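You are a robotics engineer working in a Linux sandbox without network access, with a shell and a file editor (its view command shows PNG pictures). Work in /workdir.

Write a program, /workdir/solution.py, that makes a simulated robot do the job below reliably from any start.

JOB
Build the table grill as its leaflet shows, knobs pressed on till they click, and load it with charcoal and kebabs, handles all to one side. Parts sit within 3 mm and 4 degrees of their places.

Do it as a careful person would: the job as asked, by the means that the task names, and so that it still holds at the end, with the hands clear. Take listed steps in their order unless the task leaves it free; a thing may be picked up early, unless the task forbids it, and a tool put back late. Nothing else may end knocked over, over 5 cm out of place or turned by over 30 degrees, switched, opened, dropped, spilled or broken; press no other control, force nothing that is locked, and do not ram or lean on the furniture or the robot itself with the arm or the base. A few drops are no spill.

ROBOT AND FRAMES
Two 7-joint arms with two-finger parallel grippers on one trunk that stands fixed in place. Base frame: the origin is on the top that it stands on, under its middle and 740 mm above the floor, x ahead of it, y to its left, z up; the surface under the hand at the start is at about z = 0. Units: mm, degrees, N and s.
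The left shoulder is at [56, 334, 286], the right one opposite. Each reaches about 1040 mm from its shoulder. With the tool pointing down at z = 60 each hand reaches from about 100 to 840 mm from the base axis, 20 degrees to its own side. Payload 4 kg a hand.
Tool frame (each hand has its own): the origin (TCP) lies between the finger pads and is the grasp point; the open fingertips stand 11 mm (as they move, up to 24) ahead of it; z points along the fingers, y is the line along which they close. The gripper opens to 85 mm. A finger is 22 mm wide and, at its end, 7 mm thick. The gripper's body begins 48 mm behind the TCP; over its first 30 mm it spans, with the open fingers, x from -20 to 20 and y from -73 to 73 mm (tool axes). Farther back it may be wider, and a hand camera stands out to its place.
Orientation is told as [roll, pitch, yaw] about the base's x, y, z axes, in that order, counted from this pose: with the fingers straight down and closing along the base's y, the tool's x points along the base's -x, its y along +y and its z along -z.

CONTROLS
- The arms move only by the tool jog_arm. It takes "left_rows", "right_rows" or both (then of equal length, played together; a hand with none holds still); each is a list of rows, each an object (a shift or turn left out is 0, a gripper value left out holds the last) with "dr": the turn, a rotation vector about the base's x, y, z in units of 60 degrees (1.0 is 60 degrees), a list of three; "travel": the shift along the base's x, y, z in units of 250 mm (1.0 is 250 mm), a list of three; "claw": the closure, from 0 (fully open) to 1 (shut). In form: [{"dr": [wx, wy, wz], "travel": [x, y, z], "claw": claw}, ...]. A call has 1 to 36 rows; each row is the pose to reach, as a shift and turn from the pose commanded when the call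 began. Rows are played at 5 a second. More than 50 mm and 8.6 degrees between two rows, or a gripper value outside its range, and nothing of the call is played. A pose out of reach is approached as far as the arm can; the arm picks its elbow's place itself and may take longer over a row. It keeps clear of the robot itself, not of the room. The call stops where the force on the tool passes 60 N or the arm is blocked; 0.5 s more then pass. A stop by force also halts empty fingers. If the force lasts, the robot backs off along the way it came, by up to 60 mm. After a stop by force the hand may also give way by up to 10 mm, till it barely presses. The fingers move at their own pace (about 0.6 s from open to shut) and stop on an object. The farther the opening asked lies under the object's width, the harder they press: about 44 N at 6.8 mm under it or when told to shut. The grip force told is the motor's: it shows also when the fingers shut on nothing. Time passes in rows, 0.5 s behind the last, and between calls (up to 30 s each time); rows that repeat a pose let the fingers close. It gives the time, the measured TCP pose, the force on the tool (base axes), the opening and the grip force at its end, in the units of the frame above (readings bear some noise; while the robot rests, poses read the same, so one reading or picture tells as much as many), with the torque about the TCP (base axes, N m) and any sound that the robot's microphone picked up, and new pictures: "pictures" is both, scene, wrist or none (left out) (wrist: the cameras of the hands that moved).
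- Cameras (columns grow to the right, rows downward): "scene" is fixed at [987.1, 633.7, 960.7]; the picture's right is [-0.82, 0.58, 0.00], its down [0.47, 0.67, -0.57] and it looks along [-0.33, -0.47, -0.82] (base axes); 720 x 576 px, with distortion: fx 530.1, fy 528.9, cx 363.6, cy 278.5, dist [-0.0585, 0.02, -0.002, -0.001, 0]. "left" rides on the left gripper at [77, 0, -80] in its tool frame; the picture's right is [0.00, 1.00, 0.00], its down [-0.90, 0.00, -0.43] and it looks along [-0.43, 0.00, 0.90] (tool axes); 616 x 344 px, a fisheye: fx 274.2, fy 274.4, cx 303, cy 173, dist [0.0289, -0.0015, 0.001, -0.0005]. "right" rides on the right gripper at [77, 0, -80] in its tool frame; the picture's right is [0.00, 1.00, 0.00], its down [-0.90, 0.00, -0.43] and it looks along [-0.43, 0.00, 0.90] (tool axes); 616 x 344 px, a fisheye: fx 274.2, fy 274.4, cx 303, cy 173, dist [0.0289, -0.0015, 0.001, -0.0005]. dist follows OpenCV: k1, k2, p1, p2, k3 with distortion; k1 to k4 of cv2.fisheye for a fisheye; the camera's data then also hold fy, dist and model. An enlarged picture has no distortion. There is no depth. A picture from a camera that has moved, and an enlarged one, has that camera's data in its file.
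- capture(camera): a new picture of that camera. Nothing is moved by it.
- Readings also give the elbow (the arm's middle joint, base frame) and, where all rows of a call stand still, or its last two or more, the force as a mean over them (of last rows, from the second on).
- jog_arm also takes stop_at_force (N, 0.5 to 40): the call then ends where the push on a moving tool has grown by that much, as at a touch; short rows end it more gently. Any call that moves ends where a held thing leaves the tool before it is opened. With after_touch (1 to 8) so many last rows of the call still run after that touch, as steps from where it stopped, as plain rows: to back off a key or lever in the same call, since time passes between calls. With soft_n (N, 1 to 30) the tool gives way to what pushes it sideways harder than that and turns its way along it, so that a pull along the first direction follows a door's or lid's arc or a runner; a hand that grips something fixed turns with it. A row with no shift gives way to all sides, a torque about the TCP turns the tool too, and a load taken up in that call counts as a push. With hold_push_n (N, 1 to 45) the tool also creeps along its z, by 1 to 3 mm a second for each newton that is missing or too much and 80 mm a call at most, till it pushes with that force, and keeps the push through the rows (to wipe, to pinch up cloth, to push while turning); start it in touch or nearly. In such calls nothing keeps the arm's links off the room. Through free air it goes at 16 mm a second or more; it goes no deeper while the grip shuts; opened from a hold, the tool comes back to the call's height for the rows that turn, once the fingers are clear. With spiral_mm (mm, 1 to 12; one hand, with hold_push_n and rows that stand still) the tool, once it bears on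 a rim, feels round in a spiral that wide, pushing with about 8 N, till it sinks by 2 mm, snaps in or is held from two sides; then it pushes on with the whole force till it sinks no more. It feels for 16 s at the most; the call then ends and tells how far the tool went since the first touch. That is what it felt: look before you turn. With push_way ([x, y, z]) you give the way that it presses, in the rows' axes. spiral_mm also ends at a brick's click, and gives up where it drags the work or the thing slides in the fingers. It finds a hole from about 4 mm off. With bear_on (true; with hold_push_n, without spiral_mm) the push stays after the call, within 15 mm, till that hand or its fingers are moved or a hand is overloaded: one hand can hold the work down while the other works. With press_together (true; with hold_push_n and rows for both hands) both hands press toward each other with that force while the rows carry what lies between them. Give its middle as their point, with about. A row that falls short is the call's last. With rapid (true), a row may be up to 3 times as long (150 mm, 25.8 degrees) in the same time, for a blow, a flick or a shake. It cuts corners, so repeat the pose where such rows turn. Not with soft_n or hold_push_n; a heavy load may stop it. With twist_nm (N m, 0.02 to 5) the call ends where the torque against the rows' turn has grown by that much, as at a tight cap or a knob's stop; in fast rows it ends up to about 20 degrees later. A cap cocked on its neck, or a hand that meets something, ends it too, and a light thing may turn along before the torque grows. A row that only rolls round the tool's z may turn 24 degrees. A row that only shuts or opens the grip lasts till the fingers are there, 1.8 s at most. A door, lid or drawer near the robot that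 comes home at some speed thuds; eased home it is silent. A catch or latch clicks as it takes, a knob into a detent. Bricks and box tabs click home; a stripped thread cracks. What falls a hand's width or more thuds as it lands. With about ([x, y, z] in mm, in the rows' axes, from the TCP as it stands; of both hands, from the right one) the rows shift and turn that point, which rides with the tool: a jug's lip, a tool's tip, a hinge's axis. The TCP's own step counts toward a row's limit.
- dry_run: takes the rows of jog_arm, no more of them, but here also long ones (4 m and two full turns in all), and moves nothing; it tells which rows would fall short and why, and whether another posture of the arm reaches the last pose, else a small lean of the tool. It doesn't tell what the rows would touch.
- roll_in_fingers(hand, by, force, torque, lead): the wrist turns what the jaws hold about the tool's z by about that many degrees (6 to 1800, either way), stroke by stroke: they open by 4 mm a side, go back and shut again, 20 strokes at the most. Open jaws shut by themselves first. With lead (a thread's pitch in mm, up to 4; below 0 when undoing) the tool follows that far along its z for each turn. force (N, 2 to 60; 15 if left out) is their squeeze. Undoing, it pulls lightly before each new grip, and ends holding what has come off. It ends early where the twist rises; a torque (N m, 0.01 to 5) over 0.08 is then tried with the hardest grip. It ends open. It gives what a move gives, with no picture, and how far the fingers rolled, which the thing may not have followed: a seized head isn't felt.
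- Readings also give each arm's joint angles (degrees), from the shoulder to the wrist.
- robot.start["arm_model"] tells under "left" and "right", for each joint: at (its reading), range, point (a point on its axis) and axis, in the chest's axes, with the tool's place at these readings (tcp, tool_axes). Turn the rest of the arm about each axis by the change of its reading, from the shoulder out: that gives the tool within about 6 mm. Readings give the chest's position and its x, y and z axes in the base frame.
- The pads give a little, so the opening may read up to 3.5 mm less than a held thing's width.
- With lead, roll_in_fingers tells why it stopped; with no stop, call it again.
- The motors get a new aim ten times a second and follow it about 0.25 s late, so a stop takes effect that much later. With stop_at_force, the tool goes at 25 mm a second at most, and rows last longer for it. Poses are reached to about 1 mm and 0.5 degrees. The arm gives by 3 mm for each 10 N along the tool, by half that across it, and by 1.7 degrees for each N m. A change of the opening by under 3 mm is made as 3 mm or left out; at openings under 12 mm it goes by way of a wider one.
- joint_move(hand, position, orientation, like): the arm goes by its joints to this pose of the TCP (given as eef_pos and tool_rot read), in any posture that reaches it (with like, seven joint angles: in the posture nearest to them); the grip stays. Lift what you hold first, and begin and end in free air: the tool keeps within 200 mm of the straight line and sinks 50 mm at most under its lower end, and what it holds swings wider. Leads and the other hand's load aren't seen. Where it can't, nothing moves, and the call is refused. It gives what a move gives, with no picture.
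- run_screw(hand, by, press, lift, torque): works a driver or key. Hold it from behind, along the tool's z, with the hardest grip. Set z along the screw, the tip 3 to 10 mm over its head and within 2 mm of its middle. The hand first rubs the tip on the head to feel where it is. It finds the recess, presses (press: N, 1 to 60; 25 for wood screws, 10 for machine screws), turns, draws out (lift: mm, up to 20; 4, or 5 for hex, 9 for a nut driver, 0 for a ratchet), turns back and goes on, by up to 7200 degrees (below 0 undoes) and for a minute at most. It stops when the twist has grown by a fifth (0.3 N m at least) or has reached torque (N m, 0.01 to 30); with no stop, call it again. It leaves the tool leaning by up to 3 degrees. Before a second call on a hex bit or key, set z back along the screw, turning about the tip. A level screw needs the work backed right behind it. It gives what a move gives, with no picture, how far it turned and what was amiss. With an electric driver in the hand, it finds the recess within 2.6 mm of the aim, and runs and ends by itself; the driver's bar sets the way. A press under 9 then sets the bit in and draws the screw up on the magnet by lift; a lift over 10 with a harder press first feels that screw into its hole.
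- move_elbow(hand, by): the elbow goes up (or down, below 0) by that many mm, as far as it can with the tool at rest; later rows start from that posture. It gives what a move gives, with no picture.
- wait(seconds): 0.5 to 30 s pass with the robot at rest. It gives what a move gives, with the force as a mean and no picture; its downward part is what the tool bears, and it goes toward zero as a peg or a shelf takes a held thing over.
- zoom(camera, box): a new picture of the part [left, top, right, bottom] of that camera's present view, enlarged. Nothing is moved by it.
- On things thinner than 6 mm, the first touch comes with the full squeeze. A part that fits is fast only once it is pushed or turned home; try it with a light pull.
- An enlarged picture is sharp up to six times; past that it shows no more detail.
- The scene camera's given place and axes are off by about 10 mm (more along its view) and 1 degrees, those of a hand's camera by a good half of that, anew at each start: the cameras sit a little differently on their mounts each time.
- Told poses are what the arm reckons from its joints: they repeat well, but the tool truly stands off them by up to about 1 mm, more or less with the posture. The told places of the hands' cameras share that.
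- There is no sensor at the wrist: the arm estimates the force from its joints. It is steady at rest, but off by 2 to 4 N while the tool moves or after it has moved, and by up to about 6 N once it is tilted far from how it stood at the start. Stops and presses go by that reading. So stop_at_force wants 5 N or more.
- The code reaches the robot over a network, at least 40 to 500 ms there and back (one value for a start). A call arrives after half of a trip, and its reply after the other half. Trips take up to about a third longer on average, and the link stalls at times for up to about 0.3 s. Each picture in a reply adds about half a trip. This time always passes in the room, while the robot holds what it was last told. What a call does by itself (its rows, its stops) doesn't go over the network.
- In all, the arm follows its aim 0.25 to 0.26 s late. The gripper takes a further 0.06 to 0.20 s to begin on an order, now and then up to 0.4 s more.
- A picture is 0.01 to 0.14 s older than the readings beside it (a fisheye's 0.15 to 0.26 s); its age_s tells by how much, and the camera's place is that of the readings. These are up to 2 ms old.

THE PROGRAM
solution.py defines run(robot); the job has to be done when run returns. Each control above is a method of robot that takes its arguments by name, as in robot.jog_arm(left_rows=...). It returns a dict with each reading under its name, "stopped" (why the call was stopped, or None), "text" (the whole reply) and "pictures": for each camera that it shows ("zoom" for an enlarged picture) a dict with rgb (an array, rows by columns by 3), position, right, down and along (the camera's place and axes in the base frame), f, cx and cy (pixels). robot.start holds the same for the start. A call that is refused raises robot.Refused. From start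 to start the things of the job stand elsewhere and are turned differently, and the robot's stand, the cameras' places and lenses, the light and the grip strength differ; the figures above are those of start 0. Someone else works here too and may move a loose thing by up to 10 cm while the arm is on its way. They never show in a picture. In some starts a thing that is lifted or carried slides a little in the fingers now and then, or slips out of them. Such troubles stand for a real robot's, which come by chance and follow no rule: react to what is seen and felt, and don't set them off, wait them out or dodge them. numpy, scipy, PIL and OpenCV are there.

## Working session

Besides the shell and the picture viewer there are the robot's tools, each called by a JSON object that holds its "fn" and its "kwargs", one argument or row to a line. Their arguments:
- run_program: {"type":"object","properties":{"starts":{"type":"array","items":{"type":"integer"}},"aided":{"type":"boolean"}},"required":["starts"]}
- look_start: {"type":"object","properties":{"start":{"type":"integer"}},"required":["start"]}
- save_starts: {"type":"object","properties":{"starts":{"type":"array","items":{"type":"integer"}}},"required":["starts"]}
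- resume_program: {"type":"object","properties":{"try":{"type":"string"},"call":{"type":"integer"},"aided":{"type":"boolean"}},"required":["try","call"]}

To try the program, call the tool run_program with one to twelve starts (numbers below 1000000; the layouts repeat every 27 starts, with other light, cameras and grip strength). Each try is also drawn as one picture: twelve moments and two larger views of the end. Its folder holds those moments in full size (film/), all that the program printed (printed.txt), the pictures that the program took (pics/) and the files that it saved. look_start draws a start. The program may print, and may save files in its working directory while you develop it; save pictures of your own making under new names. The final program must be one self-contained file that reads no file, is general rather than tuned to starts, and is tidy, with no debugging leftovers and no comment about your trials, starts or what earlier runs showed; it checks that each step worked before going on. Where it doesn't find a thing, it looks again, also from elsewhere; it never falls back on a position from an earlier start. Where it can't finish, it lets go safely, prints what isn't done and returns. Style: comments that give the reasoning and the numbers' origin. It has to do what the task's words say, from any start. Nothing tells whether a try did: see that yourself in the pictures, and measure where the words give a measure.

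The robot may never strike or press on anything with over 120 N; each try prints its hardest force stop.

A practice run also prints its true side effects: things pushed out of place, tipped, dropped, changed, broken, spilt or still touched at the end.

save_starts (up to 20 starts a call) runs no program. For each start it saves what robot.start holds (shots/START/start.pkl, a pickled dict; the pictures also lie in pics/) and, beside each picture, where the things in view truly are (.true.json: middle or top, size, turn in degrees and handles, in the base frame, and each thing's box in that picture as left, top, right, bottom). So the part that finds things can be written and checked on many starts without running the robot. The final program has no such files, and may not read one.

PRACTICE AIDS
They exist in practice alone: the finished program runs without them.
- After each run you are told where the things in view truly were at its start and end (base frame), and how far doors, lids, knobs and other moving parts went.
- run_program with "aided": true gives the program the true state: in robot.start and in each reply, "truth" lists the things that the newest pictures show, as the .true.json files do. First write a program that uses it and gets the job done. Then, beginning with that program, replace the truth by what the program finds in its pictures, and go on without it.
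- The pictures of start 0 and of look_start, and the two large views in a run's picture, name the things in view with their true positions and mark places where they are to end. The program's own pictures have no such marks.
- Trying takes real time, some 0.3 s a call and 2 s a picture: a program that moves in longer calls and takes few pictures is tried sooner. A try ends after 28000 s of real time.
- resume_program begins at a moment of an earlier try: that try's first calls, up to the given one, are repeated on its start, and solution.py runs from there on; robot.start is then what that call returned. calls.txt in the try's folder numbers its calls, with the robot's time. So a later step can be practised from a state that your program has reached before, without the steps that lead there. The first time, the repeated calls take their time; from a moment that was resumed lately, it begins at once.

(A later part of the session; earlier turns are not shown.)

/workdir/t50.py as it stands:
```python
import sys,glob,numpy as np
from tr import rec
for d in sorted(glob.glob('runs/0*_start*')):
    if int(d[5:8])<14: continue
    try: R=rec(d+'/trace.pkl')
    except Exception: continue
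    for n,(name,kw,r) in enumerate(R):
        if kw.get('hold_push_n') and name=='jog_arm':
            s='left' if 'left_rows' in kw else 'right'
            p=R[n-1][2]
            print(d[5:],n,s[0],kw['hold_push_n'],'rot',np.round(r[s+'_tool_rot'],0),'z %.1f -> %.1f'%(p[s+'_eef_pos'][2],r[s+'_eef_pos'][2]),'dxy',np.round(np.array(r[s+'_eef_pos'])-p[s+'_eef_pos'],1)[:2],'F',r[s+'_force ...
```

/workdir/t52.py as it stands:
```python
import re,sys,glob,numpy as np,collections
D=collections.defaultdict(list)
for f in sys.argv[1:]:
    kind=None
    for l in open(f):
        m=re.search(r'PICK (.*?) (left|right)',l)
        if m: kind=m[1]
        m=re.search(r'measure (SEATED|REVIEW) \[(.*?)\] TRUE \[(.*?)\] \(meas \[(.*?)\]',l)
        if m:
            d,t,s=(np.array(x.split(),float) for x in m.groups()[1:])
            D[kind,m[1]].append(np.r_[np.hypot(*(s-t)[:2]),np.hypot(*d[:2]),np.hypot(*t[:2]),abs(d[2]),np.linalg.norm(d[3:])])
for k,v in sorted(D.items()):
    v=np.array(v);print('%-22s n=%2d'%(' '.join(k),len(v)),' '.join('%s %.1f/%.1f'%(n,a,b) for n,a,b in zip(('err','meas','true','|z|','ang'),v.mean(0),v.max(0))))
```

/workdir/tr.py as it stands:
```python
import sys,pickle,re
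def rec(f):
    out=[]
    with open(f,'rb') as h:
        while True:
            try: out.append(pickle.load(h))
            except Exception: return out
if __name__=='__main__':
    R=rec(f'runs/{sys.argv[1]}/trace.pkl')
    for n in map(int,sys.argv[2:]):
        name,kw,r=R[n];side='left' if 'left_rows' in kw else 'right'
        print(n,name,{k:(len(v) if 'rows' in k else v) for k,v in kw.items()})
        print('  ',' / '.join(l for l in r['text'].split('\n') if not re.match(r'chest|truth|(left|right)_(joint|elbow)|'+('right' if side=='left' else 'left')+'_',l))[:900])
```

```bash
cd /workdir && cat src/j_job.py; cat dev/log.py dev/trace.py
```

```text
# ----------------------------------------------------------------------------
# The job.
# ----------------------------------------------------------------------------
PATIENCE = 10  # moves and troubles in a row that may pass with no further part seated


class Job:
    def __init__(self, robot):
        self.robot, self.bench = robot, Bench(robot)
        self.survey = Survey(self.bench)
        self.seats, self.steps = dict(SEATS), list(SEATS)  # the steps that are left
        self.in_work = None  # the part that was last reached for
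        self.setbacks, self.failed = 0, []  # since the last progress, and the tool's poses at troubles

    def free_seats(self, kind):
        return [s for s in self.seats[kind] if not any(p.seat is s for p in self.bench.parts)]

    # --- measuring ---
    def close_pictures(self, hand, part, place):
        """The hand's picture of a part and the grill round its place, and the scene camera's."""
        frame = self.bench.frame
        margin = 45 if part.kind == "briquette" else 25  # so that the nearest walls show
        x, y, z = part.corners(place).T
        near = box((x.min() - margin, x.max() + margin), (y.min() - margin, y.max() + margin), (z.min(), POST_TOP))
        return [self.bench.picture(hand, np.r_[part.corners(), apply(frame.pose, near)]),
                self.bench.picture(None, np.r_[part.corners(), frame.corners()])]

    def measure(self, pictures, part, shift, angle, hand=None):
        """Fit a part and the frame together, as they stand in the first of some pictures.

        The part may be off by a shift and an angle, in the hand that holds it or else
        on the frame. False if it isn't there."""
        bench, frame = self.bench, self.bench.frame
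        # Seen from above, the walls hide most of the frame, and their tops stand in for it.
        marks = [(frame, frame.shape)] + [(p, p.shape.above(60)) for p in bench.parts if p.seat is not None
                                          and "wall" in p.kind and part.kind in ("briquette", "kebab")]
        for spread in (1.0, 0.3):
            unknowns = Unknowns()
            frame_move = unknowns.add(np.array([2, 2, 0.6]) * spread, np.array([0.1, 0.1, 0.5]) * spread)
            part_move = unknowns.add(np.array(shift) * spread, np.array(angle) * spread)

            def on_frame(thing):
                within = inverse(frame.pose) @ thing.pose
                return lambda x: frame.pose @ frame_move(x) @ within

            def place(x, unmoved=on_frame(part), held=hand and inverse(hand.pose) @ part.pose):
                return hand.pose @ part_move(x) @ held if hand else unmoved(x) @ part_move(x)

            sights = []
            for picture in pictures:
                error = unknowns.add(0 if picture is pictures[0] else 1.5, 0)
                sights.append(seen_by(picture, part.shape, place, bench.screens(part), error))
                sights += [seen_by(picture, shape, on_frame(mark), bench.screens(mark), error) for mark, shape in marks]
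            fit = Fit(sights, unknowns.sigma, 3000)
            of_part = sights[::len(marks) + 1]
            if fit.support_of([s for s in sights if s not in of_part]) < 0.5:
                raise Trouble("the frame isn't where it was")
            if fit.support_of(of_part) < 0.5:
                return False
            part.pose = place(fit.x)
            bench.move_frame(frame.pose @ frame_move(fit.x))
        return True

    def sits_in(self, part, place):
        """The job allows 3 mm and 4 degrees. Some of that is left for the measuring, unless
        seating the part anew hasn't helped. Its height is measured less well, and only tells
        whether it rests on something else."""
        share = 0.77 if self.setbacks < 4 else 0.95
        shift = (part.pose - place)[:3, 3]
        return np.hypot(*shift[:2]) < 3 * share and abs(shift[2]) < 4 and apart(part.pose, place)[1] < 4 * share

    def check(self, pictures, part):
        """Measure a part on the grill, and note the seat that it sits in. False if it isn't seen."""
        part.seat = None
        if not self.measure(pictures, part, (1.5, 1.5, 0.7), (0.8, 0.8, 2)):
            return False
        for seat, turned in itertools.product(self.free_seats(part.kind), turns(part.kind)):
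            if self.sits_in(part, self.bench.frame.pose @ seat @ turned):
                part.seat = seat
        return True

    def review(self, kind):
        """Check all parts of a kind that are on the grill, from three sides. For a knob
        only its click counts."""
        parts = [p for p in self.bench.all(kind) if self.bench.on_grill(p) and kind != "knob"]
        if parts:
            pictures, _ = self.bench.look_closely(parts, self.bench.frame)
            for part in parts:
                if not self.check(pictures, part):
                    self.in_work = part
                    raise Trouble(f"a {kind} isn't in its place")

    # --- picking ---
    def locate(self, hand, part):
        """Fit a part that lies before the hand. Returns how far its corners were off."""
        before, found = part.corners(), copy.copy(part)
        fit = fit_lying(found, [self.bench.picture(hand, before)], self.bench.screens(part), 4)
        if fit.count < 8:
            return 0.0  # hidden from here; the grip will tell
        if fit.support < 0.6 or fit.support_across() < 0.35:
            raise Trouble(f"a {part.kind} isn't where it was")
        part.pose = found.pose
        return np.linalg.norm(part.corners() - before, axis=1).max()

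    def pick(self, hand, grip, part):
        opening = self.bench.opening(grip, part)
        self.bench.go(hand, backed(part.pose @ grip.tool, HOVER), opening)
        # A part that is far off may have been caught on the move, and is looked at again.
        if not any(self.locate(hand, part) < 6 for _ in range(3)):
            raise Trouble(f"a {part.kind} doesn't lie still")
        at = part.pose @ grip.tool
        if not hand.play([backed(at, HOVER - 10), at, at], stop_at_force=TOUCH):
            raise Trouble(f"the fingers met something over a {part.kind}")
        if self.locate(hand, part) > 5:
            raise Trouble(f"a {part.kind} has moved from between the fingers")
        hand.set_gap(grip.shut)
        if not hand.grips(grip.width):
            hand.set_gap(opening)
            raise Trouble(f"the fingers missed a {part.kind}")
        part.home, part.grip = part.pose, grip
        hand.load, hand.hold = part, inverse(grip.tool)

    # --- placing ---
    def lower(self, hand, T):
        """Feel down to a pose with a part. Returns how far above it the hand came to rest."""
        hand.feel_down(raised(T, -1))
        if not hand.grips(hand.load.grip.width):
            raise Trouble(f"a {hand.load.kind} has slipped out of the fingers")
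        return hand.pose[2, 3] - T[2, 3]

    def let_go(self, hand, rise):
        grip, hand.load = hand.load.grip, None
        hand.set_gap(grip.parting)
        if not hand.travel([backed(hand.pose, rise)]):
            raise Trouble("the hand didn't come free")

    def set_down(self, hand, place):
        part, at = hand.load, place @ inverse(hand.hold)
        self.bench.go(hand, raised(at, HOVER))
        self.lower(hand, at)
        self.let_go(hand, HOVER)
        part.pose = place

    def lower_onto_seat(self, hand, place, rise, aside):
        """Aim a held part at its place, or a little aside of it, and lower it. False if it stops short."""
        bench, part = self.bench, hand.load
        bench.go(hand, raised(bench.frame.pose @ place @ inverse(hand.hold), rise))
        # The pads fix a part across them; along them it can slide and swivel.
        pictures = self.close_pictures(hand, part, place)
        if not any(self.measure(pictures, part, (3 * k, 0.4, 3 * k), (1.0, 4 * k, 0.7), hand) for k in (1, 3)):
            raise Trouble(f"a {part.kind} is no longer in the fingers as it was")
        hand.hold = inverse(hand.pose) @ part.pose
        at = bench.frame.pose @ place @ inverse(hand.hold)
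        at = shifted(at, aside[0] * np.cross(at[:3, 1], -UP) + aside[1] * at[:3, 1])
        hand.travel([raised(at, rise - 5)])
        # On the plate, the lowest thing to catch on is a rail, 3 mm high. A knob rests that high
        # on its catch, and coal and skewers are caught by 8 mm or more. A part that is stopped
        # by a mouth's edge often slips in with that stop, so it is lowered twice.
        return any(self.lower(hand, at) < (6 if part.kind in ("knob", "briquette", "kebab") else 2.8) for _ in range(2))

    def press_home(self, hand, knob):
        """Press a knob till it clicks, with the shut fingertips; in the grip it would slide."""
        hand.set_gap(0)
        room, (lean, yaw) = self.bench.room(hand, knob), lean_and_yaw(hand.pose)
        for share in (0, 0.25, 0.5, 0.75, 1):  # as upright as the reach and the room allow
            T = tool_at((0, 0, 0), yaw, share * lean)
            tips = apply(T, np.vstack(pads(0)))
            lowest = tips[tips[:, 2] < tips[:, 2].min() + 1].mean(0)
            at = shifted(T, apply(knob.pose, (0, 0, KNOB_HEIGHT)) - lowest)
            if hand.strain(raised(at, 30)) < 0.6 and room.clearance(at, 0) > 10:
                break
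        for push in (35, 45, 45):  # a push fit takes up to 45 N
            hand.travel([raised(at, 20), raised(at, 8)])
            hand.play([raised(at, -6)], stop_at_force=TOUCH)
            # The arm spreads under the push. Unless the tool gives way to that, the
            # knob is pushed sideways too, and jams on its pin.
            hand.play([hand.aim] * 8, hold_push_n=push, push_way=[0, 0, -1], soft_n=3)
            hand.travel([raised(hand.pose, HOVER)])
            if "snap" in hand.heard:
                return
        raise Trouble("a knob doesn't click")

    def seat(self, hand, seat, place):
        bench, part, hand.heard = self.bench, hand.load, ""
        # The aim is least sure along the tool's x, which the hand's camera sees foreshortened.
        if not any(self.lower_onto_seat(hand, place, clear_of_grill(part.kind, seat), aside)
                   for aside in ((0, 0), (1.1, 0), (-1.1, 0), (0, 0), (0, 1), (0, -1))):
            raise Trouble(f"a {part.kind} doesn't go into its place")
        self.let_go(hand, 30 if part.kind == "knob" else HOVER)
        part.pose = bench.frame.pose @ place
        if part.kind == "knob":
            self.press_home(hand, part)
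            part.seat = seat
        elif not self.check(self.close_pictures(hand, part, place), part) or part.seat is None:
            self.review(part.kind)

    # --- the steps ---
    def choose_handle_side(self, planner, kebabs):
        """The handles may point to either side; take the one that the arms manage better."""
        self.seats["kebab"] = min(([seat @ pose(yaw=yaw) for seat in SEATS["kebab"]] for yaw in (0, 180)),
                                  key=lambda seats: sum(m.cost if m else 20 for m in planner.direct(kebabs, seats)))

    def move_one(self, kind):
        """Bring a loose part of a kind to a seat, or nearer to that."""
        bench, planner = self.bench, Planner(self.bench, kind, self.failed)
        loose = [p for p in bench.all(kind) if p.seat is None]
        if not loose:
            raise Trouble(f"a {kind} isn't to be seen")
        if kind == "kebab" and len(self.free_seats(kind)) == len(NOTCHES):
            self.choose_handle_side(planner, loose)
        # A part that lies astray on the grill would be in the others' way, so it comes first.
        loose, seats = [p for p in loose if bench.on_grill(p)][:1] or loose, self.free_seats(kind)
        # The hardest seat gets the first choice of parts.
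        direct = max(filter(None, planner.direct(loose, seats)), key=lambda m: m.cost, default=None)
        move = direct or planner.by_way_of_table(loose, seats[0])
        if move is None:
            raise Trouble(f"no hand can bring a {kind} to its place")
        part = self.in_work = move.pick.item
        part.pose, place = part.pose @ move.pick.turned, move.place.item @ move.place.turned
        try:
            self.pick(move.hand, move.grip, part)
            if direct:
                self.seat(move.hand, move.place.item, place)
            else:
                self.set_down(move.hand, place)
        except Trouble:
            self.failed.append(move.hand.pose)
            raise

    def free_hands(self):
        """Put back what is still held, and lift the hands over all that may have fallen."""
        for hand in self.bench.hands:
            part = hand.load
            if part and hand.grips(part.grip.width):
                self.set_down(hand, part.home)
            elif part:
                hand.load, part.pose = None, part.home
            hand.travel([hand.drawn_in(raised(hand.aim, max(0, 190 - hand.aim[2, 3])))])

    def recover(self):
        kind = self.steps[0]
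        self.free_hands()
        self.survey.look_again(self.in_work, kind, self.free_seats(kind))
        self.in_work = None
        if any(p.seat is None and self.bench.on_grill(p) for p in self.bench.all(kind)):
            self.review(kind)

    def advance(self):
        kind = self.steps[0]
        if self.free_seats(kind):
            self.move_one(kind)
        else:
            if kind in ("briquette", "kebab"):  # they lie loose, so one may have shifted another
                self.review(kind)
            if not self.free_seats(kind):
                self.steps.pop(0)

    def work(self):
        progress, lost = 0, False
        while self.steps and self.setbacks < PATIENCE:
            self.setbacks += 1
            try:
                if not self.survey.done:
                    self.survey.first_look()
                elif lost:
                    self.recover()
                lost = False
                self.advance()
            except (Trouble, self.robot.Refused) as trouble:
                print("Trouble:", str(trouble).split(";")[0])
                lost = True
            reached = sum(p.seat is not None for p in self.bench.parts) + len(SEATS) - len(self.steps)
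            if reached > progress:
                progress, self.setbacks, self.failed = reached, 0, []

    def withdraw(self):
        """End with the hands empty and clear. A part that can't be put back is lowered where it is."""
        for _ in range(3):
            try:
                self.free_hands()
                return self.bench.park(*self.bench.hands)
            except (Trouble, self.robot.Refused):
                for hand in filter(lambda h: h.load, self.bench.hands):
                    hand.feel_down(raised(hand.pose, -hand.load.corners()[:, 2].min()))
                    hand.set_gap(hand.load.grip.parting)


def run(robot):
    job = Job(robot)
    try:
        job.work()
    finally:
        job.withdraw()
        print("Not done: " + ", ".join(f"{len(job.free_seats(kind))} x {kind}" for kind in job.steps)
              if job.steps else "The grill is built and loaded.")
# ---- development only: logs what the program does ----
import time as _t
_L=open('dev.log','w') if __name__!='dv' else None
def _log(*a):
    n=globals().get('REC');s='%3d'%n.n if n else ''
    print(s,*a,file=_L,flush=True)
_FITS=[];_S={}
def _wrap(cls,name,before=None,after=None):
    f=getattr(cls,name)
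    def g(*a,**k):
        if before: before(*a,**k)
        try: r=f(*a,**k)
        except Trouble as e:
            if not hasattr(e,'told'): e.told=1;_log('TROUBLE in',name,str(e)[:110],_sup() if _FITS else '',_FITS and '%.2f'%_FITS[-1].support_across());_shot('trouble')
            raise
        if after: after(r,*a,**k)
        return r
    setattr(cls,name,g)
def _p(T): return '[%.1f %.1f %.1f | %.1f %.1f]'%(*T[:3,3],yaw_of(T),np.degrees(np.arccos(np.clip(T[2,2],-1,1))))
def _f(v): return '['+' '.join('%.1f'%x for x in v)+']'
def _shot(tag,fit=None):
    fit=fit or (_FITS and _FITS[-1])
    if not fit or not fit.sights: return
    out={}
    for s in fit.sights:
        im=out.setdefault(id(s.picture),(255*(np.clip(s.picture.smooth[:,:,::-1],0,255)/255.)**.7).astype(np.uint8).copy())
        for p,h in zip(s.pixels,getattr(s,'hits',np.zeros(len(s.pixels)))): cv2.circle(im,tuple(np.round(p*16).astype(int)),16,(0,255,0) if h else (0,0,255),-1,cv2.LINE_AA,4)
    ims=list(out.values())[:3];H=max(i.shape[0] for i in ims)
    import os;os.makedirs('fits',exist_ok=True)
    cv2.imwrite('fits/%04d_%s.jpg'%(REC.n,tag),np.hstack([np.pad(i,((0,H-i.shape[0]),(0,0),(0,0))) for i in ims]))
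_wrap(Fit,'__init__',after=lambda r,s,*a,**k:(_FITS.append(s),len(_FITS)>45 and _FITS.pop(0)))
def _sup(f=None): f=f or _FITS[-1];return ' '.join('%.2f/%d'%(f.support_of([s]),s.outline.sum()) for s in f.sights[:12])
def _play(r,h,poses,gap=None,**o):
    heard=REC.last.get('heard') or ''
    if o or not r or heard or gap in (0,8.5):
        _log('   play',h.side[0],o and list(o.values()),'stop=%s'%str(h.stopped)[:70] if not r else '',heard,'err',_f(h.pose[:3,3]-poses[-1][:3,3]),'F',_f(h.force),'M',_f(np.array(REC.last[h.side+'_ft_torque'])*10),'gap',h.gap,'G %.0f'%h.squeeze)
_wrap(Hand,'play',after=_play)
_wrap(Hand,'swing_elbow',lambda h,p:_S.update(e=h.elbow.copy(),f=h.elbow_fault(h.angles,p),T=h.pose),lambda r,h,p:_log('   swing',h.side,_f(_S['e']),'->',_f(h.elbow),'fault %.0f -> %.0f'%(_S['f'],h.elbow_fault(h.angles,p))))
def _rd(r,h,reply):
    import re
    m=re.findall(r'.*leant.*',reply.get('text',''))
    if m: _log('   LEANT',m,_f(h.elbow))
_wrap(Hand,'read',after=_rd)
_wrap(Bench,'drive',after=lambda r,b,h,T,g:apart(h.pose,T)[0]>2 and _log('   drive missed',_f(h.pose[:3,3]-T[:3,3])))
_sg=Survey.suggest
def _suggest(s,k,c,p,o,lift=0):
    r=sorted(_sg(s,k,c,p,o,lift),key=lambda r:-r[0]);_log('suggest',k,lift,' '.join('%.2f'%a+_f([*q.pose[:2,3],yaw_of(q.pose)]) for a,q in r[:c+1]));return r
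Survey.suggest=_suggest
_wrap(Survey,'find_leaflet',after=lambda r,s,*a:_log('leaflet',[_p(p.pose) for p in s.bench.all('leaflet')]))
_wrap(Survey,'calibrate',after=lambda r,s:_log('calibrated',_p(s.bench.frame.pose),[_f(h.camera.offset) for h in s.bench.hands]))
_wrap(Survey,'find_frame_again',lambda s,p:_S.update(F=s.bench.frame.pose),lambda r,s,p:_log('frame again',_f(difference(_S['F'],s.bench.frame.pose)),'%.2f'%_FITS[-1].support))
_wrap(Survey,'is_there',after=lambda r,s,p,pics:(not r or _FITS[-1].support<.7) and _log('   is_there',r,p.kind,_p(p.pose),'%.2f %.2f'%(_FITS[-1].support,_FITS[-1].support_across()),'tone',_S.get('tone')))
def _tone(r,s,part,pictures):
    t,v=tone_at((part.samples()+part.middle)/2,LOOKS[part.kind].tone,pictures,s.bench.cover(part.kind,part));_S['tone']='%.2f'%(t@v/max(v.sum(),1))
    if r and t@v<.45*v.sum(): _log('   weak tone',part.kind,_S['tone'])
_wrap(Survey,'has_its_tone',after=_tone)
def _insp(r,s,p):
    n=len(ways_to_lie(p));fs=_FITS[-3*n:][2::3];best=max(fs,key=lambda f:f.merit())
    _log('inspect',r,p.kind,_p(_S['I']),'->',_p(p.pose),_sup(best),'tone',_S.get('tone'),'merits',[int(f.merit()) for f in fs],'cpu %.0f'%_t.process_time());_shot('inspect',best)
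_wrap(Survey,'inspect',lambda s,p:_S.update(I=p.pose),_insp)
def _b4pick(j,h,g,p): _S['T']=p.pose.copy();_log('PICK',p.kind,h.side,_p(p.pose),'lean %.0f'%tilt_of(p.pose@g.tool),'/ %.0f'%np.degrees(np.arccos(-g.tool[2,2])),'w',g.width,'cpu %.0f'%_t.process_time())
_wrap(Job,'pick',_b4pick,lambda r,j,h,g,p:(_log('   picked; moved',_f(difference(_S['T'],p.pose)),_sup()),_shot('pick')))
def _b4m(j,pics,p,*a): _S['T']=p.pose.copy();_S['F']=j.bench.frame.pose.copy();_S['piv']=a[2].pose.copy() if len(a)>2 else None
def _true_off(p,place):
    tr=REC.last.get('truth',[]);fr=[t for t in tr if 'frame' in t['name']]
    c=p.middle;near=[t for t in tr if np.linalg.norm(t['centre']-c)<12 and p.kind.split()[0][:4] in t['name']]
    if not fr or not near: return ''
    f=pose(*fr[0]['centre'][:2],0,fr[0]['yaw']+180*(abs(wrap(fr[0]['yaw']-yaw_of(_S['J'].bench.frame.pose)))>90));d=apply(inverse(f),near[0]['centre'])-p.corners(place).mean(0)
    return 'TRUE '+_f(d)+' (meas '+_f(apply(inverse(_S['J'].bench.frame.pose),c)-p.corners(place).mean(0))+') tilt %s'%near[0].get('tilt')
def _am(r,j,pics,p,*a):
    F=j.bench.frame.pose;h=[h for h in j.bench.hands if h.load is p];_S['J']=j
    place=min((s@t for s in j.seats[p.kind] for t in turns(p.kind)),key=lambda s:sum(apart(F@s,p.pose)))
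    _log('   measure',('in hand '+_f(difference(_S['piv'],p.pose@inverse(_S['T'])@_S['piv']))+' F '+_f(h[0].force)) if h else ('REVIEW ' if len(pics)>2 else 'SEATED ')+_f(difference(F@place,p.pose))+' '+_true_off(p,place),'frame',_f(difference(_S['F'],F)[[0,1,2,5]]),_sup(),'' if r else 'LOST');_shot('held' if h else 'seated%d'%len(_FITS[-1].sights) if len(pics)<3 else 'review%d'%(p.middle[1]))
_wrap(Job,'measure',_b4m,_am)
def _al(r,j,h,p): _log('   locate %.1f'%r,_f(difference(_S['L'],p.pose)[[0,1,5]]),_sup(),'across %.2f'%_FITS[-1].support_across())
_wrap(Job,'locate',lambda j,h,p:_S.update(L=p.pose.copy()),_al)
_TR=[]
def _truth(r):
    for t in r.get('truth',[]):
        v=np.r_[t['centre'],t['yaw'] or 0,t.get('tilt') or 0]
        if not any(n==t['name'] and np.abs(v-o).max()<2.5 for n,o in _TR):
            _TR.append((t['name'],v))
            if REC.n>45: _log('      ~',t['name'],_f(v))
for _n in ('advance','recover'): _wrap(Job,_n)
_wrap(Survey,'first_look')
_wrap(Job,'set_down',lambda j,h,p:_log('   down at',_p(p)))
_wrap(Job,'seat',lambda j,h,s,p:_log('   to',_p(p)))
# ---- development only: records every call; can replay an earlier record first ----
import pickle as _pk, time as _tm, os as _os
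np.set_printoptions(precision=2,suppress=True,linewidth=170)
def _pack(r):
    r=dict(r)
    if 'pictures' in r: r['pictures']={k:{**p,'rgb':cv2.imencode('.png',np.ascontiguousarray(p['rgb']),[cv2.IMWRITE_PNG_COMPRESSION,1])[1]} for k,p in r['pictures'].items()}
    return r
def _unpack(r):
    r=dict(r)
    if 'pictures' in r: r['pictures']={k:{**p,'rgb':cv2.imdecode(p['rgb'],1)} for k,p in r['pictures'].items()}
    return r
def _records(f):
    out=[]
    with open(f,'rb') as h:
        while True:
            try: out.append(_pk.load(h))
            except Exception: return out
class EndOfRecord(BaseException): pass
class Recorder:
    def __init__(s,robot,old=None,upto=0,write=True):
        s.robot=robot;s.n=0;s.old=_records(old)[:upto+1] if old else []
        s.Refused=robot.Refused if robot else type('Refused',(Exception,),{})
        s.f=open('trace.pkl','wb') if write else None
        s.start=_unpack(s.old[0][2]) if s.old else robot.start
        s.last=s.start;s._put('start',{},s.start)
    def _put(s,name,kw,r):
        if s.f: _pk.dump((name,kw,_pack(r)),s.f);s.f.flush()
    def __getattr__(s,name):
        def call(**kw):
            s.n+=1
            if s.n<len(s.old):
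                if s.old[s.n][0]!=name: raise EndOfRecord(f'call {s.n}: {name} but recorded {s.old[s.n][0]}')
                kw,r=s.old[s.n][1],_unpack(s.old[s.n][2])
            elif s.robot is None: raise EndOfRecord(f'call {s.n}: {name} {str(kw)[:200]}')
            else: r=getattr(s.robot,name)(**kw)
            s._put(name,kw,r);s.last=r
            if '_truth' in globals(): _truth(r)
            return r
        return call
REPLAY=None
_run=run
def run(robot):
    global REC
    REC=Recorder(robot,*(REPLAY or ()))
    t=_tm.time()
    try: _run(REC)
    finally: print('real %.0f s, cpu %.0f s, %d calls'%(_tm.time()-t,_tm.process_time(),REC.n))
```

```bash
cd /workdir && for s in 48 52 54; do echo "== $s"; grep -n "TROUBLE\|~ \(grate\|wire\|coal grate\)\|grate" runs/028_start$s/dev.log | grep -v "suggest" | cut -c1-220 | head -50; done
```

```text
== 48
25: 66 PICK grate left [343.7 420.3 0.0 | 1.7 0.0] lean 6 / 6 w 3 cpu 36
26: 68       ~ iron coal grate [264.0 466.0 13.0 -178.0 0.0]
27: 69 TROUBLE in locate a grate isn't where it was 0.10/92 0.60
31: 99 inspect True grate [283.2 464.0 0.0 | 2.4 0.0] -> [283.6 465.9 0.0 | 2.2 0.2] 0.61/144 0.72/144 0.81/144 tone 1.00 merits [452] cpu 45
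32: 99 PICK grate left [283.6 465.9 0.0 | 2.2 0.2] lean 12 / 12 w 3 cpu 46
35:103 TROUBLE in locate a grate isn't where it was 0.76/165 0.09
41:137 inspect False grate [279.1 464.8 0.0 | 2.3 0.0] -> [264.0 464.6 -18.7 | 2.2 2.5] 0.45/144 0.46/144 0.45/144 tone 1.00 merits [342] cpu 57
43:147 inspect True grate [279.2 475.8 15.0 | 3.4 0.0] -> [279.7 465.8 0.3 | 2.2 0.1] 0.85/144 0.76/144 0.41/144 tone 0.99 merits [406] cpu 58
44:147 PICK grate left [279.7 465.8 0.3 | -177.8 0.1] lean 12 / 12 w 3 cpu 59
45:149 TROUBLE in locate a grate isn't where it was 0.94/158 0.27
51:183 inspect True grate [276.6 464.7 0.0 | 2.6 0.0] -> [264.2 465.1 0.3 | 2.2 0.2] 0.70/144 1.00/144 1.00/144 tone 1.00 merits [758] cpu 70
52:183 PICK grate left [264.2 465.1 0.3 | 2.2 0.2] lean 6 / 6 w 3 cpu 70
59:189       ~ iron coal grate [541.0 58.0 144.0 91.0 1.0]
61:192       ~ iron coal grate [541.0 57.0 140.0 91.0 0.0]
62:193       ~ iron coal grate [542.0 57.0 45.0 91.0 0.0]
== 52
27: 71 PICK grate left [471.7 379.8 0.0 | -87.8 0.0] lean 0 / 0 w 3 cpu 37
30: 77       ~ iron coal grate [475.0 462.0 13.0 93.0 0.0]
33: 78 TROUBLE in pick a grate has moved from between the fingers 0.81/105 0.91
38:108 inspect True grate [476.1 462.2 0.0 | 92.4 0.0] -> [475.2 462.6 0.1 | 92.5 0.2] 0.92/144 1.00/144 0.67/144 tone 0.98 merits [718] cpu 48
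39:108 PICK grate left [475.2 462.6 0.1 | -87.5 0.2] lean 0 / 0 w 3 cpu 50
46:115       ~ iron coal grate [538.0 91.0 143.0 -88.0 1.0]
48:118       ~ iron coal grate [539.0 91.0 140.0 -88.0 0.0]
49:119       ~ iron coal grate [539.0 91.0 45.0 -88.0 0.0]
== 54
26: 68 PICK grate left [460.6 417.0 0.0 | -102.1 0.0] lean 0 / 0 w 3 cpu 37
27: 70       ~ iron coal grate [517.0 460.0 13.0 78.0 0.0]
28: 71 TROUBLE in locate a grate isn't where it was 0.11/100 0.37
32:101 inspect True grate [517.1 458.7 0.0 | 77.5 0.0] -> [517.0 460.0 0.3 | 77.6 0.3] 1.00/196 0.99/196 0.89/144 tone 0.97 merits [830] cpu 47
33:101 PICK grate left [517.0 460.0 0.3 | 77.6 0.3] lean 0 / 0 w 3 cpu 49
40:108       ~ iron coal grate [523.0 100.0 143.0 94.0 1.0]
42:111       ~ iron coal grate [524.0 100.0 140.0 95.0 0.0]
43:112       ~ iron coal grate [524.0 100.0 45.0 95.0 0.0]
94:167 TROUBLE in drive the right arm was stopped in row 4 (right hand): the held thing left the tool; the commanded pose is now the m 0.98/84 0.82
```

```bash
cd /workdir && python t52.py runs/028*/dev.log; python t50.py 2>&1 | tail -40; grep -h "weak tone" runs/028*/dev.log | sort | uniq -c | sort -rn | head
```

```text
briquette REVIEW       n=40 err 0.6/1.2 meas 0.7/2.0 true 0.8/1.5 |z| 0.2/0.5 ang 0.7/1.3
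briquette SEATED       n=40 err 0.6/1.4 meas 0.6/1.6 true 0.8/1.5 |z| 0.2/0.4 ang 0.4/1.2
grate SEATED           n= 8 err 0.4/0.9 meas 0.7/1.8 true 0.8/2.0 |z| 0.2/0.4 ang 0.2/0.3
kebab REVIEW           n=32 err 0.6/1.6 meas 1.0/1.8 true 0.8/1.5 |z| 1.8/2.4 ang 0.5/0.9
kebab SEATED           n=32 err 0.6/1.3 meas 0.8/1.4 true 0.8/1.5 |z| 1.1/1.6 ang 0.4/0.7
long wall SEATED       n=16 err 0.4/0.9 meas 0.5/1.3 true 0.6/1.5 |z| 0.5/0.9 ang 0.3/0.4
pan SEATED             n= 8 err 0.5/0.8 meas 0.6/1.1 true 0.7/1.4 |z| 0.2/0.5 ang 0.3/0.4
short wall SEATED      n=16 err 0.7/1.8 meas 0.6/1.7 true 0.9/2.4 |z| 0.4/0.7 ang 0.3/1.1
024_start19 442 l 35 rot [ -0.  -5. 136.] z 152.0 -> 150.3 dxy [-0.1  0. ] F [-8.4, 11.5, 35.3] snap prevheard []
024_start19 459 l 35 rot [ -0.  18. 106.] z 153.9 -> 152.5 dxy [0.2 0.2] F [-8.4, 5.2, 35.8] snap prevheard []
024_start19 477 r 35 rot [ -0.  -5. 166.] z 152.7 -> 151.2 dxy [-0.3  0. ] F [-9.5, -5.6, 35.3] snap prevheard []
024_start7 206 l 35 rot [ -0.   5. 119.] z 152.7 -> 151.3 dxy [ 0.2 -0.7] F [-7.3, 9.8, 35.7] snap prevheard []
024_start7 223 l 35 rot [   0.   -5. -150.] z 152.9 -> 151.3 dxy [1.2 0.3] F [-7.6, 4.6, 34.5] snap prevheard []
024_start7 242 r 35 rot [  0. -18.  -0.] z 153.0 -> 151.6 dxy [-0.5 -0.2] F [-8.6, -11.1, 35.2] snap prevheard []
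024_start7 260 l 35 rot [  0. -11. 180.] z 153.7 -> 152.8 dxy [0.7 0.1] F [-7.5, 10.8, 34.2] None prevheard []
024_start7 261 l 45 rot [  0. -11. 180.] z 152.8 -> 152.7 dxy [0. 0.] F [-10.6, 13.6, 44.8] None prevheard []
028_start47 168 l 35 rot [-0. 11. 60.] z 153.5 -> 152.1 dxy [-0.5  0. ] F [-3.9, 0.3, 33.7] snap prevheard []
028_start47 186 l 35 rot [ -0. -11.  30.] z 153.6 -> 152.2 dxy [-0.4  0.2] F [-3.9, 1.1, 33.7] snap prevheard []
028_start47 241 r 35 rot [ 1. -5. -0.] z 153.2 -> 151.7 dxy [ 0.2 -0.4] F [-3.4, -2.5, 34.1] snap prevheard []
028_start47 300 l 35 rot [-0. 50. 59.] z 152.0 -> 150.2 dxy [-0.1  0.6] F [-2.8, 1.4, 36.0] snap prevheard []
028_start48 272 r 35 rot [   0.   18. -119.] z 154.1 -> 152.6 dxy [-0.5 -0.3] F [-2.3, -2.5, 32.1] snap prevheard []
028_start48 290 r 35 rot [  1. -12. -29.] z 153.7 -> 152.2 dxy [-0.6 -0.5] F [-2.0, -2.1, 33.6] snap prevheard []
028_start48 307 r 35 rot [ -1.  16. 121.] z 154.2 -> 152.6 dxy [-0.4 -0.3] F [-2.7, -1.6, 34.3] snap prevheard []
028_start48 325 r 35 rot [ -1. -11. 121.] z 153.7 -> 151.9 dxy [-0.6 -0.4] F [-1.2, -1.2, 33.0] snap prevheard []
028_start49 156 l 35 rot [ -0.   5. 151.] z 152.1 -> 150.6 dxy [ 0.  -0.1] F [-1.6, 2.0, 34.1] snap prevheard []
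028_start49 173 l 35 rot [   1.   18. -149.] z 153.3 -> 151.5 dxy [-0.3  0.3] F [-4.1, 3.7, 34.5] snap prevheard []
028_start49 191 r 35 rot [   0.   13. -118.] z 153.2 -> 152.2 dxy [-0.5 -0.6] F [-1.4, -2.4, 33.8] snap prevheard []
028_start49 209 l 35 rot [-1. -4. 31.] z 152.1 -> 150.5 dxy [-0.2  0.2] F [-3.4, 3.2, 34.6] snap prevheard []
028_start50 153 l 35 rot [   0.    0. -180.] z 151.0 -> 149.7 dxy [-0.2  0.3] F [-2.3, 1.1, 34.2] snap prevheard []
028_start50 170 l 35 rot [   1.    0. -180.] z 151.0 -> 149.8 dxy [-0.5  0.3] F [-0.6, 1.3, 33.3] snap prevheard []
028_start50 189 l 35 rot [  -0.   17. -120.] z 153.5 -> 152.1 dxy [-0.4  0. ] F [-2.0, 1.9, 35.2] snap prevheard []
028_start50 207 l 35 rot [ -1. -17.  30.] z 153.1 -> 151.6 dxy [-0.5  0.5] F [-2.9, 0.5, 33.8] snap prevheard []
028_start51 159 l 35 rot [ -0.   0. 176.] z 151.9 -> 150.3 dxy [0.  0.2] F [-1.3, 1.6, 35.5] snap prevheard []
028_start51 176 l 35 rot [ -1.  -4. 116.] z 152.8 -> 150.9 dxy [-0.1 -0.5] F [-1.1, 2.7, 32.8] snap prevheard []
028_start51 193 l 35 rot [ -0. -12.  56.] z 153.5 -> 152.2 dxy [0.1 0.1] F [0.1, 1.8, 32.9] snap prevheard []
028_start51 210 l 35 rot [ -1. -12.  56.] z 153.5 -> 152.1 dxy [ 0.  -0.3] F [-0.5, 1.8, 34.6] snap prevheard []
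028_start52 199 l 35 rot [   1.   -4. -118.] z 152.6 -> 150.7 dxy [-0.8  0.1] F [-3.6, 0.7, 34.1] snap prevheard []
028_start52 216 l 35 rot [   1.    4. -148.] z 152.2 -> 150.8 dxy [-0.3  0.3] F [-4.0, 3.1, 32.6] snap prevheard []
028_start52 233 l 35 rot [   0.   -5. -178.] z 152.5 -> 150.9 dxy [-0.6  0.1] F [-3.4, 2.3, 35.6] snap prevheard []
028_start52 251 r 35 rot [ -0.  11. 122.] z 153.4 -> 151.8 dxy [-0.4 -0.6] F [-3.3, -1.6, 33.8] snap prevheard []
028_start53 196 r 35 rot [   1.   18. -121.] z 152.7 -> 151.2 dxy [-0.5 -0.5] F [-1.1, -2.8, 32.8] snap prevheard []
028_start53 214 r 35 rot [ 0. -4. -1.] z 151.5 -> 150.1 dxy [0.3 0.1] F [0.5, -4.4, 35.2] snap prevheard []
028_start53 231 r 35 rot [ -1.  -0. 180.] z 150.9 -> 149.6 dxy [ 0.1 -0.8] F [-0.7, -3.2, 33.7] snap prevheard []
028_start53 248 r 35 rot [   0.   17. -151.] z 152.9 -> 151.3 dxy [-0.6  0. ] F [-1.0, -2.1, 34.0] snap prevheard []
028_start54 230 l 35 rot [  1.   6. 154.] z 152.3 -> 151.0 dxy [-0.3  0.5] F [0.9, -0.4, 33.2] snap prevheard []
028_start54 247 l 35 rot [-1.  5. 64.] z 152.0 -> 150.5 dxy [-0.8  0. ] F [0.5, -0.1, 31.9] snap prevheard []
028_start54 264 l 35 rot [ -0. -13. -56.] z 153.2 -> 152.0 dxy [-0.5 -0.1] F [1.5, -1.2, 33.1] snap prevheard []
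028_start54 282 l 35 rot [ -0. -16. 154.] z 153.5 -> 151.8 dxy [-0.3  0.3] F [0.6, 1.5, 34.4] snap prevheard []
```

```bash
cd /workdir && for s in 47 53 54; do echo "== $s"; grep -n -B6 -A14 "TROUBLE in drive" runs/028_start$s/dev.log | grep -v "suggest\|measure\|locate\|picked" | cut -c1-170; done
```

```text
== 47
125-190    play l [9.0]   err [-0.5 -0.4 -0.3] F [-0.8 0.3 1.2] M [1.7 -1.5 1.0] gap 42.0 G 0
127-192    play l {}   err [-0.5 -0.1 -0.1] F [-1.1 0.2 1.3] M [1.4 -1.5 1.0] gap 23.2 G 37
129-192    to [125.0 65.0 109.0 | 0.0 0.0]
130-193    play l {} stop=stopped in row 7 (left hand): the held thing left the tool; the comman thud err [165.5 -20.1 27.3] F [-0.1 0.2 -0.1] M [-0.5 -2.8 -0.2] gap 0.0 
131:193 TROUBLE in drive the left arm was stopped in row 7 (left hand): the held thing left the tool; the commanded pose is now the mea 1.00/42 0.94
132-214 frame again [0.0 -0.0 0.0 -0.0 0.0 0.0] 0.87
137-224 inspect True knob [747.9 232.5 0.0 | 60.0 0.0] -> [755.9 230.1 13.0 | -29.5 90.7] 1.00/42 1.00/38 1.00/42 tone 0.96 merits [-11, -1, 71, -54, 17, 29, 164, 170, 17
138-224 PICK knob right [663.4 -31.8 0.0 | 150.0 0.0] lean 6 / 6 w 25 cpu 71
140-228    play r [9.0]   err [-0.2 -0.3 -0.5] F [-1.7 -0.4 -0.4] M [2.1 -1.3 1.3] gap 42.4 G 0
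142-230    play r {}   err [0.1 -0.1 -0.1] F [-1.4 0.7 -0.6] M [0.2 -1.1 0.4] gap 24.8 G 36
144-230    to [125.0 65.0 109.0 | -90.0 0.0]
--
152-246    play l [9.0]   err [-0.5 -0.0 0.6] F [-0.3 -0.2 1.0] M [0.5 -1.0 2.9] gap 42.4 G 0
154-248    play l {}   err [-0.1 -0.1 0.7] F [-0.4 -0.1 1.2] M [0.3 -1.2 2.8] gap 23.2 G 37
156-248    down at [413.5 403.3 12.5 | 81.1 90.0]
157-249    play l {} stop=stopped in row 17 (left hand): the held thing left the tool; the comma  err [-0.2 -0.2 0.1] F [0.0 0.2 1.3] M [1.0 -0.3 1.4] gap 0.0 G 29
158:249 TROUBLE in drive the left arm was stopped in row 17 (left hand): the held thing left the tool; the commanded pose is now the me 0.95/42 0.77
159-270 frame again [-0.0 0.0 0.0 0.0 -0.0 0.0] 0.86
164-279 inspect True knob [506.1 536.4 0.0 | 30.0 0.0] -> [509.6 545.1 12.5 | -16.0 90.1] 1.00/42 0.68/40 1.00/42 tone 1.00 merits [-35, -10, -63, -48, 50, 29, -47, -30, 
165-279 PICK knob left [509.6 545.1 12.5 | 164.0 90.1] lean 42 / 48 w 25 cpu 84
166-281    swing left [177.9 436.1 675.0] -> [128.0 496.1 666.0] fault 560 -> 205
168-286    play l [9.0]   err [0.0 0.2 1.0] F [-0.7 1.1 1.3] M [-2.9 -3.3 3.6] gap 42.4 G 0
170-288    play l {}   err [0.3 0.2 0.7] F [-0.3 0.7 1.4] M [-2.6 -3.1 3.8] gap 23.2 G 36
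172-288    to [-125.0 65.0 109.0 | -30.0 0.0]
== 53
30- 74    play l {}   err [0.1 -0.4 0.1] F [-1.3 -0.6 0.7] M [3.4 -2.7 -1.2] gap 2.8 G 32
32- 74    to [0.0 0.0 32.0 | 180.0 0.0]
33- 75       ~ iron coal grate [525.0 429.0 17.0 -87.0 6.0]
34- 75    play l {} stop=stopped in row 6 (left hand): the held thing left the tool; the comman thud err [-37.5 281.8 7.9] F [-1.6 0.9 -0.4] M [-0.3 -2.6 -0.3] gap 0.0 G 
35: 75 TROUBLE in drive the left arm was stopped in row 6 (left hand): the held thing left the tool; the commanded pose is now the mea 1.00/107 1.00
36- 96 frame again [0.0 0.0 0.0 -0.0 -0.0 -0.0] 0.85
39-105 inspect True grate [524.4 429.1 0.0 | 92.7 0.0] -> [526.2 430.1 4.6 | 93.0 5.6] 0.98/144 0.99/144 0.77/144 tone 0.99 merits [788] cpu 48
40-105 PICK grate left [526.2 430.1 4.6 | 93.0 5.6] lean 8 / 6 w 3 cpu 50
42-109    play l [9.0]   err [0.5 -0.2 -0.2] F [-0.4 -1.6 1.7] M [3.4 -0.9 -0.7] gap 21.6 G 0
44-111    play l {}   err [-0.0 -0.5 0.1] F [-0.5 -1.6 1.7] M [3.2 -1.3 -1.1] gap 2.8 G 33
46-111    to [0.0 0.0 32.0 | 180.0 0.0]
47-112       ~ iron coal grate [524.0 68.0 123.0 87.0 19.0]
49-115       ~ iron coal grate [524.0 71.0 128.0 87.0 16.0]
== 54
88-164    play r [9.0]   err [-0.1 -0.5 0.2] F [-2.6 0.6 1.8] M [-2.4 -4.0 0.8] gap 22.0 G 0
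90-166    play r {}   err [-0.0 -0.4 0.4] F [-2.4 0.6 1.9] M [-1.9 -3.9 0.8] gap 2.8 G 25
92-166    to [-125.0 0.0 18.0 | 90.0 0.0]
93-167    play r {} stop=stopped in row 4 (right hand): the held thing left the tool; the comma  err [93.2 -134.0 19.3] F [-1.1 -0.1 -0.5] M [-1.4 -1.8 -1.0] gap 0.0 G 24
94:167 TROUBLE in drive the right arm was stopped in row 4 (right hand): the held thing left the tool; the commanded pose is now the m 0.98/84 0.82
95-189 frame again [0.0 0.0 0.0 -0.0 0.0 -0.0] 0.85
98-199 inspect True short wall [625.7 -159.0 10.0 | 105.3 0.0] -> [625.9 -159.4 10.4 | 105.6 0.2] 0.80/142 0.98/142 0.80/142 tone 0.93 merits [479] cpu 65
99-199 PICK short wall right [625.9 -159.4 10.4 | -74.4 0.2] lean 0 / 0 w 3 cpu 65
101-202    play r [9.0]   err [-0.3 0.4 -0.3] F [-1.5 1.3 1.7] M [-2.9 -3.6 0.9] gap 21.6 G 0
103-204    play r {}   err [-0.1 0.2 0.2] F [-1.3 1.2 2.1] M [-3.7 -3.8 1.1] gap 2.8 G 26
105-204    to [-125.0 0.0 18.0 | 90.0 0.0]
106-205       ~ short grill wall [532.0 -24.0 176.0 4.0 0.0]
108-208       ~ short grill wall [532.0 -25.0 172.0 4.0 0.0]
```

```bash
cd /workdir && for r in runs/0*; do if [ -f $r/dev.log ]; then awk -v r=$r '/PICK|pick /{p=$0} /left the tool/{print r, "|", substr(p,1,70), "|", substr($0,1,60)}' $r/dev.log; fi; done | cut -c1-200; ls runs
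```

```text
runs/017_start8 | 106 PICK long wall left [498.9 -157.5 10.0 | -73.0 0.0] lean 24 w 3 cp | 112    play l {} stop=stopped in row 4 (left hand): the held
runs/017_start8 | 106 PICK long wall left [498.9 -157.5 10.0 | -73.0 0.0] lean 24 w 3 cp | 112 TROUBLE in drive the left arm was stopped: stopped in ro
runs/017_start8 | 248 PICK knob right [809.2 -134.5 0.0 | -150.0 0.0] lean 18 w 25 cpu 9 | 254    play r {} stop=stopped in row 7 (right hand): the hel
runs/017_start8 | 248 PICK knob right [809.2 -134.5 0.0 | -150.0 0.0] lean 18 w 25 cpu 9 | 254 TROUBLE in drive the right arm was stopped: stopped in r
runs/018_start13 | 315 PICK kebab left [665.2 351.8 4.0 | -0.1 0.0] lean 6 w 14 cpu 116 | 327    play l {} stop=stopped in row 6 (left hand): the held
runs/018_start13 | 315 PICK kebab left [665.2 351.8 4.0 | -0.1 0.0] lean 6 w 14 cpu 116 | 327 TROUBLE in drive the left arm was stopped: stopped in ro
runs/018_start13 | 346 PICK kebab left [647.7 410.3 4.0 | -0.3 0.0] lean 6 w 14 cpu 123 | 358    play l {} stop=stopped in row 6 (left hand): the held
runs/018_start13 | 346 PICK kebab left [647.7 410.3 4.0 | -0.3 0.0] lean 6 w 14 cpu 123 | 358 TROUBLE in drive the left arm was stopped: stopped in ro
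runs/018_start14 | 150 PICK knob left [703.3 124.9 0.0 | 180.0 0.0] lean 6 w 25 cpu 52 | 157    play l {} stop=stopped in row 5 (left hand): the held
runs/018_start14 | 150 PICK knob left [703.3 124.9 0.0 | 180.0 0.0] lean 6 w 25 cpu 52 | 157 TROUBLE in drive the left arm was stopped: stopped in ro
runs/018_start14 | 176 PICK knob left [419.0 -52.8 0.0 | 150.0 0.0] lean 0 w 25 cpu 67 | 182    play l {} stop=stopped in row 4 (left hand): the held
runs/018_start14 | 176 PICK knob left [419.0 -52.8 0.0 | 150.0 0.0] lean 0 w 25 cpu 67 | 182 TROUBLE in drive the left arm was stopped: stopped in ro
runs/018_start15 |  65 PICK grate left [459.4 385.1 0.0 | -91.8 0.0] lean 0 w 3 cpu 34 |  72    play l {} stop=stopped in row 5 (left hand): the held
runs/018_start15 |  65 PICK grate left [459.4 385.1 0.0 | -91.8 0.0] lean 0 w 3 cpu 34 |  72 TROUBLE in drive the left arm was stopped: stopped in ro
runs/018_start15 | 339 PICK kebab right [667.2 -1.6 4.0 | -75.7 0.0] lean 12 w 14 cpu 98 | 345    play r {} stop=stopped in row 14 (right hand): the he
runs/018_start15 | 339 PICK kebab right [667.2 -1.6 4.0 | -75.7 0.0] lean 12 w 14 cpu 98 | 345 TROUBLE in drive the right arm was stopped: stopped in r
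runs/018_start16 | 322 PICK kebab left [694.2 392.0 4.0 | 1.7 0.0] lean 12 w 14 cpu 111 | 328    play l {} stop=stopped in row 1 (left hand): the held
runs/018_start16 | 322 PICK kebab left [694.2 392.0 4.0 | 1.7 0.0] lean 12 w 14 cpu 111 | 328 TROUBLE in drive the left arm was stopped: stopped in ro
runs/018_start16 | 351 PICK kebab left [694.1 391.7 4.0 | 2.0 0.0] lean 12 w 14 cpu 116 | 357    play l {} stop=stopped in row 13 (left hand): the hel
runs/018_start16 | 351 PICK kebab left [694.1 391.7 4.0 | 2.0 0.0] lean 12 w 14 cpu 116 | 357 TROUBLE in drive the left arm was stopped: stopped in ro
runs/018_start16 | 454 PICK kebab left [649.0 200.9 4.0 | -35.1 0.0] lean 6 w 14 cpu 142 | 460    play l {} stop=stopped in row 9 (left hand): the held
runs/018_start16 | 454 PICK kebab left [649.0 200.9 4.0 | -35.1 0.0] lean 6 w 14 cpu 142 | 460 TROUBLE in drive the left arm was stopped: stopped in ro
runs/018_start17 |  50 PICK pan right [714.6 -225.5 0.0 | 96.2 0.0] lean 24 w 1.6 cpu 31 |  58    play r {} stop=stopped in row 4 (right hand): the hel
runs/018_start17 |  50 PICK pan right [714.6 -225.5 0.0 | 96.2 0.0] lean 24 w 1.6 cpu 31 |  58 TROUBLE in drive the right arm was stopped: stopped in r
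runs/018_start17 | 143 PICK short wall right [603.6 -226.0 10.0 | 86.4 0.0] lean 24 w 3 c | 149    play r {} stop=stopped in row 4 (right hand): the hel
runs/018_start17 | 143 PICK short wall right [603.6 -226.0 10.0 | 86.4 0.0] lean 24 w 3 c | 149 TROUBLE in drive the right arm was stopped: stopped in r
runs/018_start17 | 376 PICK kebab left [667.6 364.9 4.0 | -1.4 0.0] lean 6 w 14 cpu 150 | 381    play l {} stop=stopped in row 2 (left hand): the held
runs/018_start18 |  52 PICK pan right [728.2 -218.9 0.0 | 98.4 0.0] lean 0 w 1.6 cpu 32 |  58    play r {} stop=stopped in row 4 (right hand): the hel
runs/018_start18 |  52 PICK pan right [728.2 -218.9 0.0 | 98.4 0.0] lean 0 w 1.6 cpu 32 |  58 TROUBLE in drive the right arm was stopped: stopped in r
runs/018_start18 |  78 PICK pan right [715.9 -219.5 0.0 | 97.6 0.0] lean 0 w 1.6 cpu 49 |  84    play r {} stop=stopped in row 6 (right hand): the hel
runs/018_start18 |  78 PICK pan right [715.9 -219.5 0.0 | 97.6 0.0] lean 0 w 1.6 cpu 49 |  84 TROUBLE in drive the right arm was stopped: stopped in r
runs/018_start19 |  52 PICK pan right [774.8 -238.1 0.0 | 89.2 0.0] lean 6 w 1.6 cpu 30 |  59    play r {} stop=stopped in row 5 (right hand): the hel
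runs/018_start19 |  52 PICK pan right [774.8 -238.1 0.0 | 89.2 0.0] lean 6 w 1.6 cpu 30 |  59 TROUBLE in drive the right arm was stopped: stopped in r
runs/018_start7 | 352 PICK kebab left [678.6 386.0 4.0 | -6.0 0.0] lean 12 w 14 cpu 110 | 358    play l {} stop=stopped in row 2 (left hand): the held
runs/018_start8 |  97 PICK long wall right [459.7 -170.2 10.0 | 106.8 0.0] lean 0 w 3 cp | 104    play r {} stop=stopped in row 13 (right hand): the he
runs/018_start8 |  97 PICK long wall right [459.7 -170.2 10.0 | 106.8 0.0] lean 0 w 3 cp | 104 TROUBLE in drive the right arm was stopped: stopped in r
runs/024_start19 | 267 PICK short wall right [660.4 -252.5 10.0 | 88.7 0.0] lean 0 / 0 w  | 274    play r {} stop=stopped in row 4 (right hand): the hel
runs/024_start19 | 267 PICK short wall right [660.4 -252.5 10.0 | 88.7 0.0] lean 0 / 0 w  | 274 TROUBLE in drive the right arm was stopped in row 4 (rig
runs/028_start47 | 187 PICK knob left [672.8 180.9 0.0 | -150.0 0.0] lean 6 / 6 w 25 cpu  | 193    play l {} stop=stopped in row 7 (left hand): the held
runs/028_start47 | 187 PICK knob left [672.8 180.9 0.0 | -150.0 0.0] lean 6 / 6 w 25 cpu  | 193 TROUBLE in drive the left arm was stopped in row 7 (left
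runs/028_start47 | 242 PICK knob left [755.9 230.1 13.0 | -29.5 90.7] lean 7 / 84 w 25 cp | 249    play l {} stop=stopped in row 17 (left hand): the hel
runs/028_start47 | 242 PICK knob left [755.9 230.1 13.0 | -29.5 90.7] lean 7 / 84 w 25 cp | 249 TROUBLE in drive the left arm was stopped in row 17 (lef
runs/028_start53 |  66 PICK grate left [472.3 407.4 0.0 | -79.9 0.0] lean 0 / 0 w 3 cpu 3 |  75    play l {} stop=stopped in row 6 (left hand): the held
runs/028_start53 |  66 PICK grate left [472.3 407.4 0.0 | -79.9 0.0] lean 0 / 0 w 3 cpu 3 |  75 TROUBLE in drive the left arm was stopped in row 6 (left
runs/028_start54 | 160 PICK short wall right [627.9 -158.7 10.0 | 105.7 0.0] lean 0 / 0 w | 167    play r {} stop=stopped in row 4 (right hand): the hel
runs/028_start54 | 160 PICK short wall right [627.9 -158.7 10.0 | 105.7 0.0] lean 0 / 0 w | 167 TROUBLE in drive the right arm was stopped in row 4 (rig
003_start0
004_start23
005_start0
006_start0
007_start0
008_start13
008_start15
008_start19
008_start22
008_start23
008_start24
008_start26
008_start3
008_start7
008_start8
009_start0
010_start0
011_start0
012_start0
013_start0
013_start1
014_start0
014_start1
015_start0
015_start1
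016_start0
016_start1
016_start2
016_start3
017_start10
017_start11
017_start4
017_start5
017_start6
017_start7
017_start8
017_start9
018_start12
018_start13
018_start14
018_start15
018_start16
018_start17
018_start18
018_start19
018_start7
018_start8
019_start11
019_start13
019_start16
019_start7
020_start12
021_start12
022_start12
023_start12
024_start12
024_start18
024_start19
024_start7
025_start7
026_start7
027_start7
028_start47
028_start48
028_start49
028_start50
028_start51
028_start52
028_start53
028_start54
```

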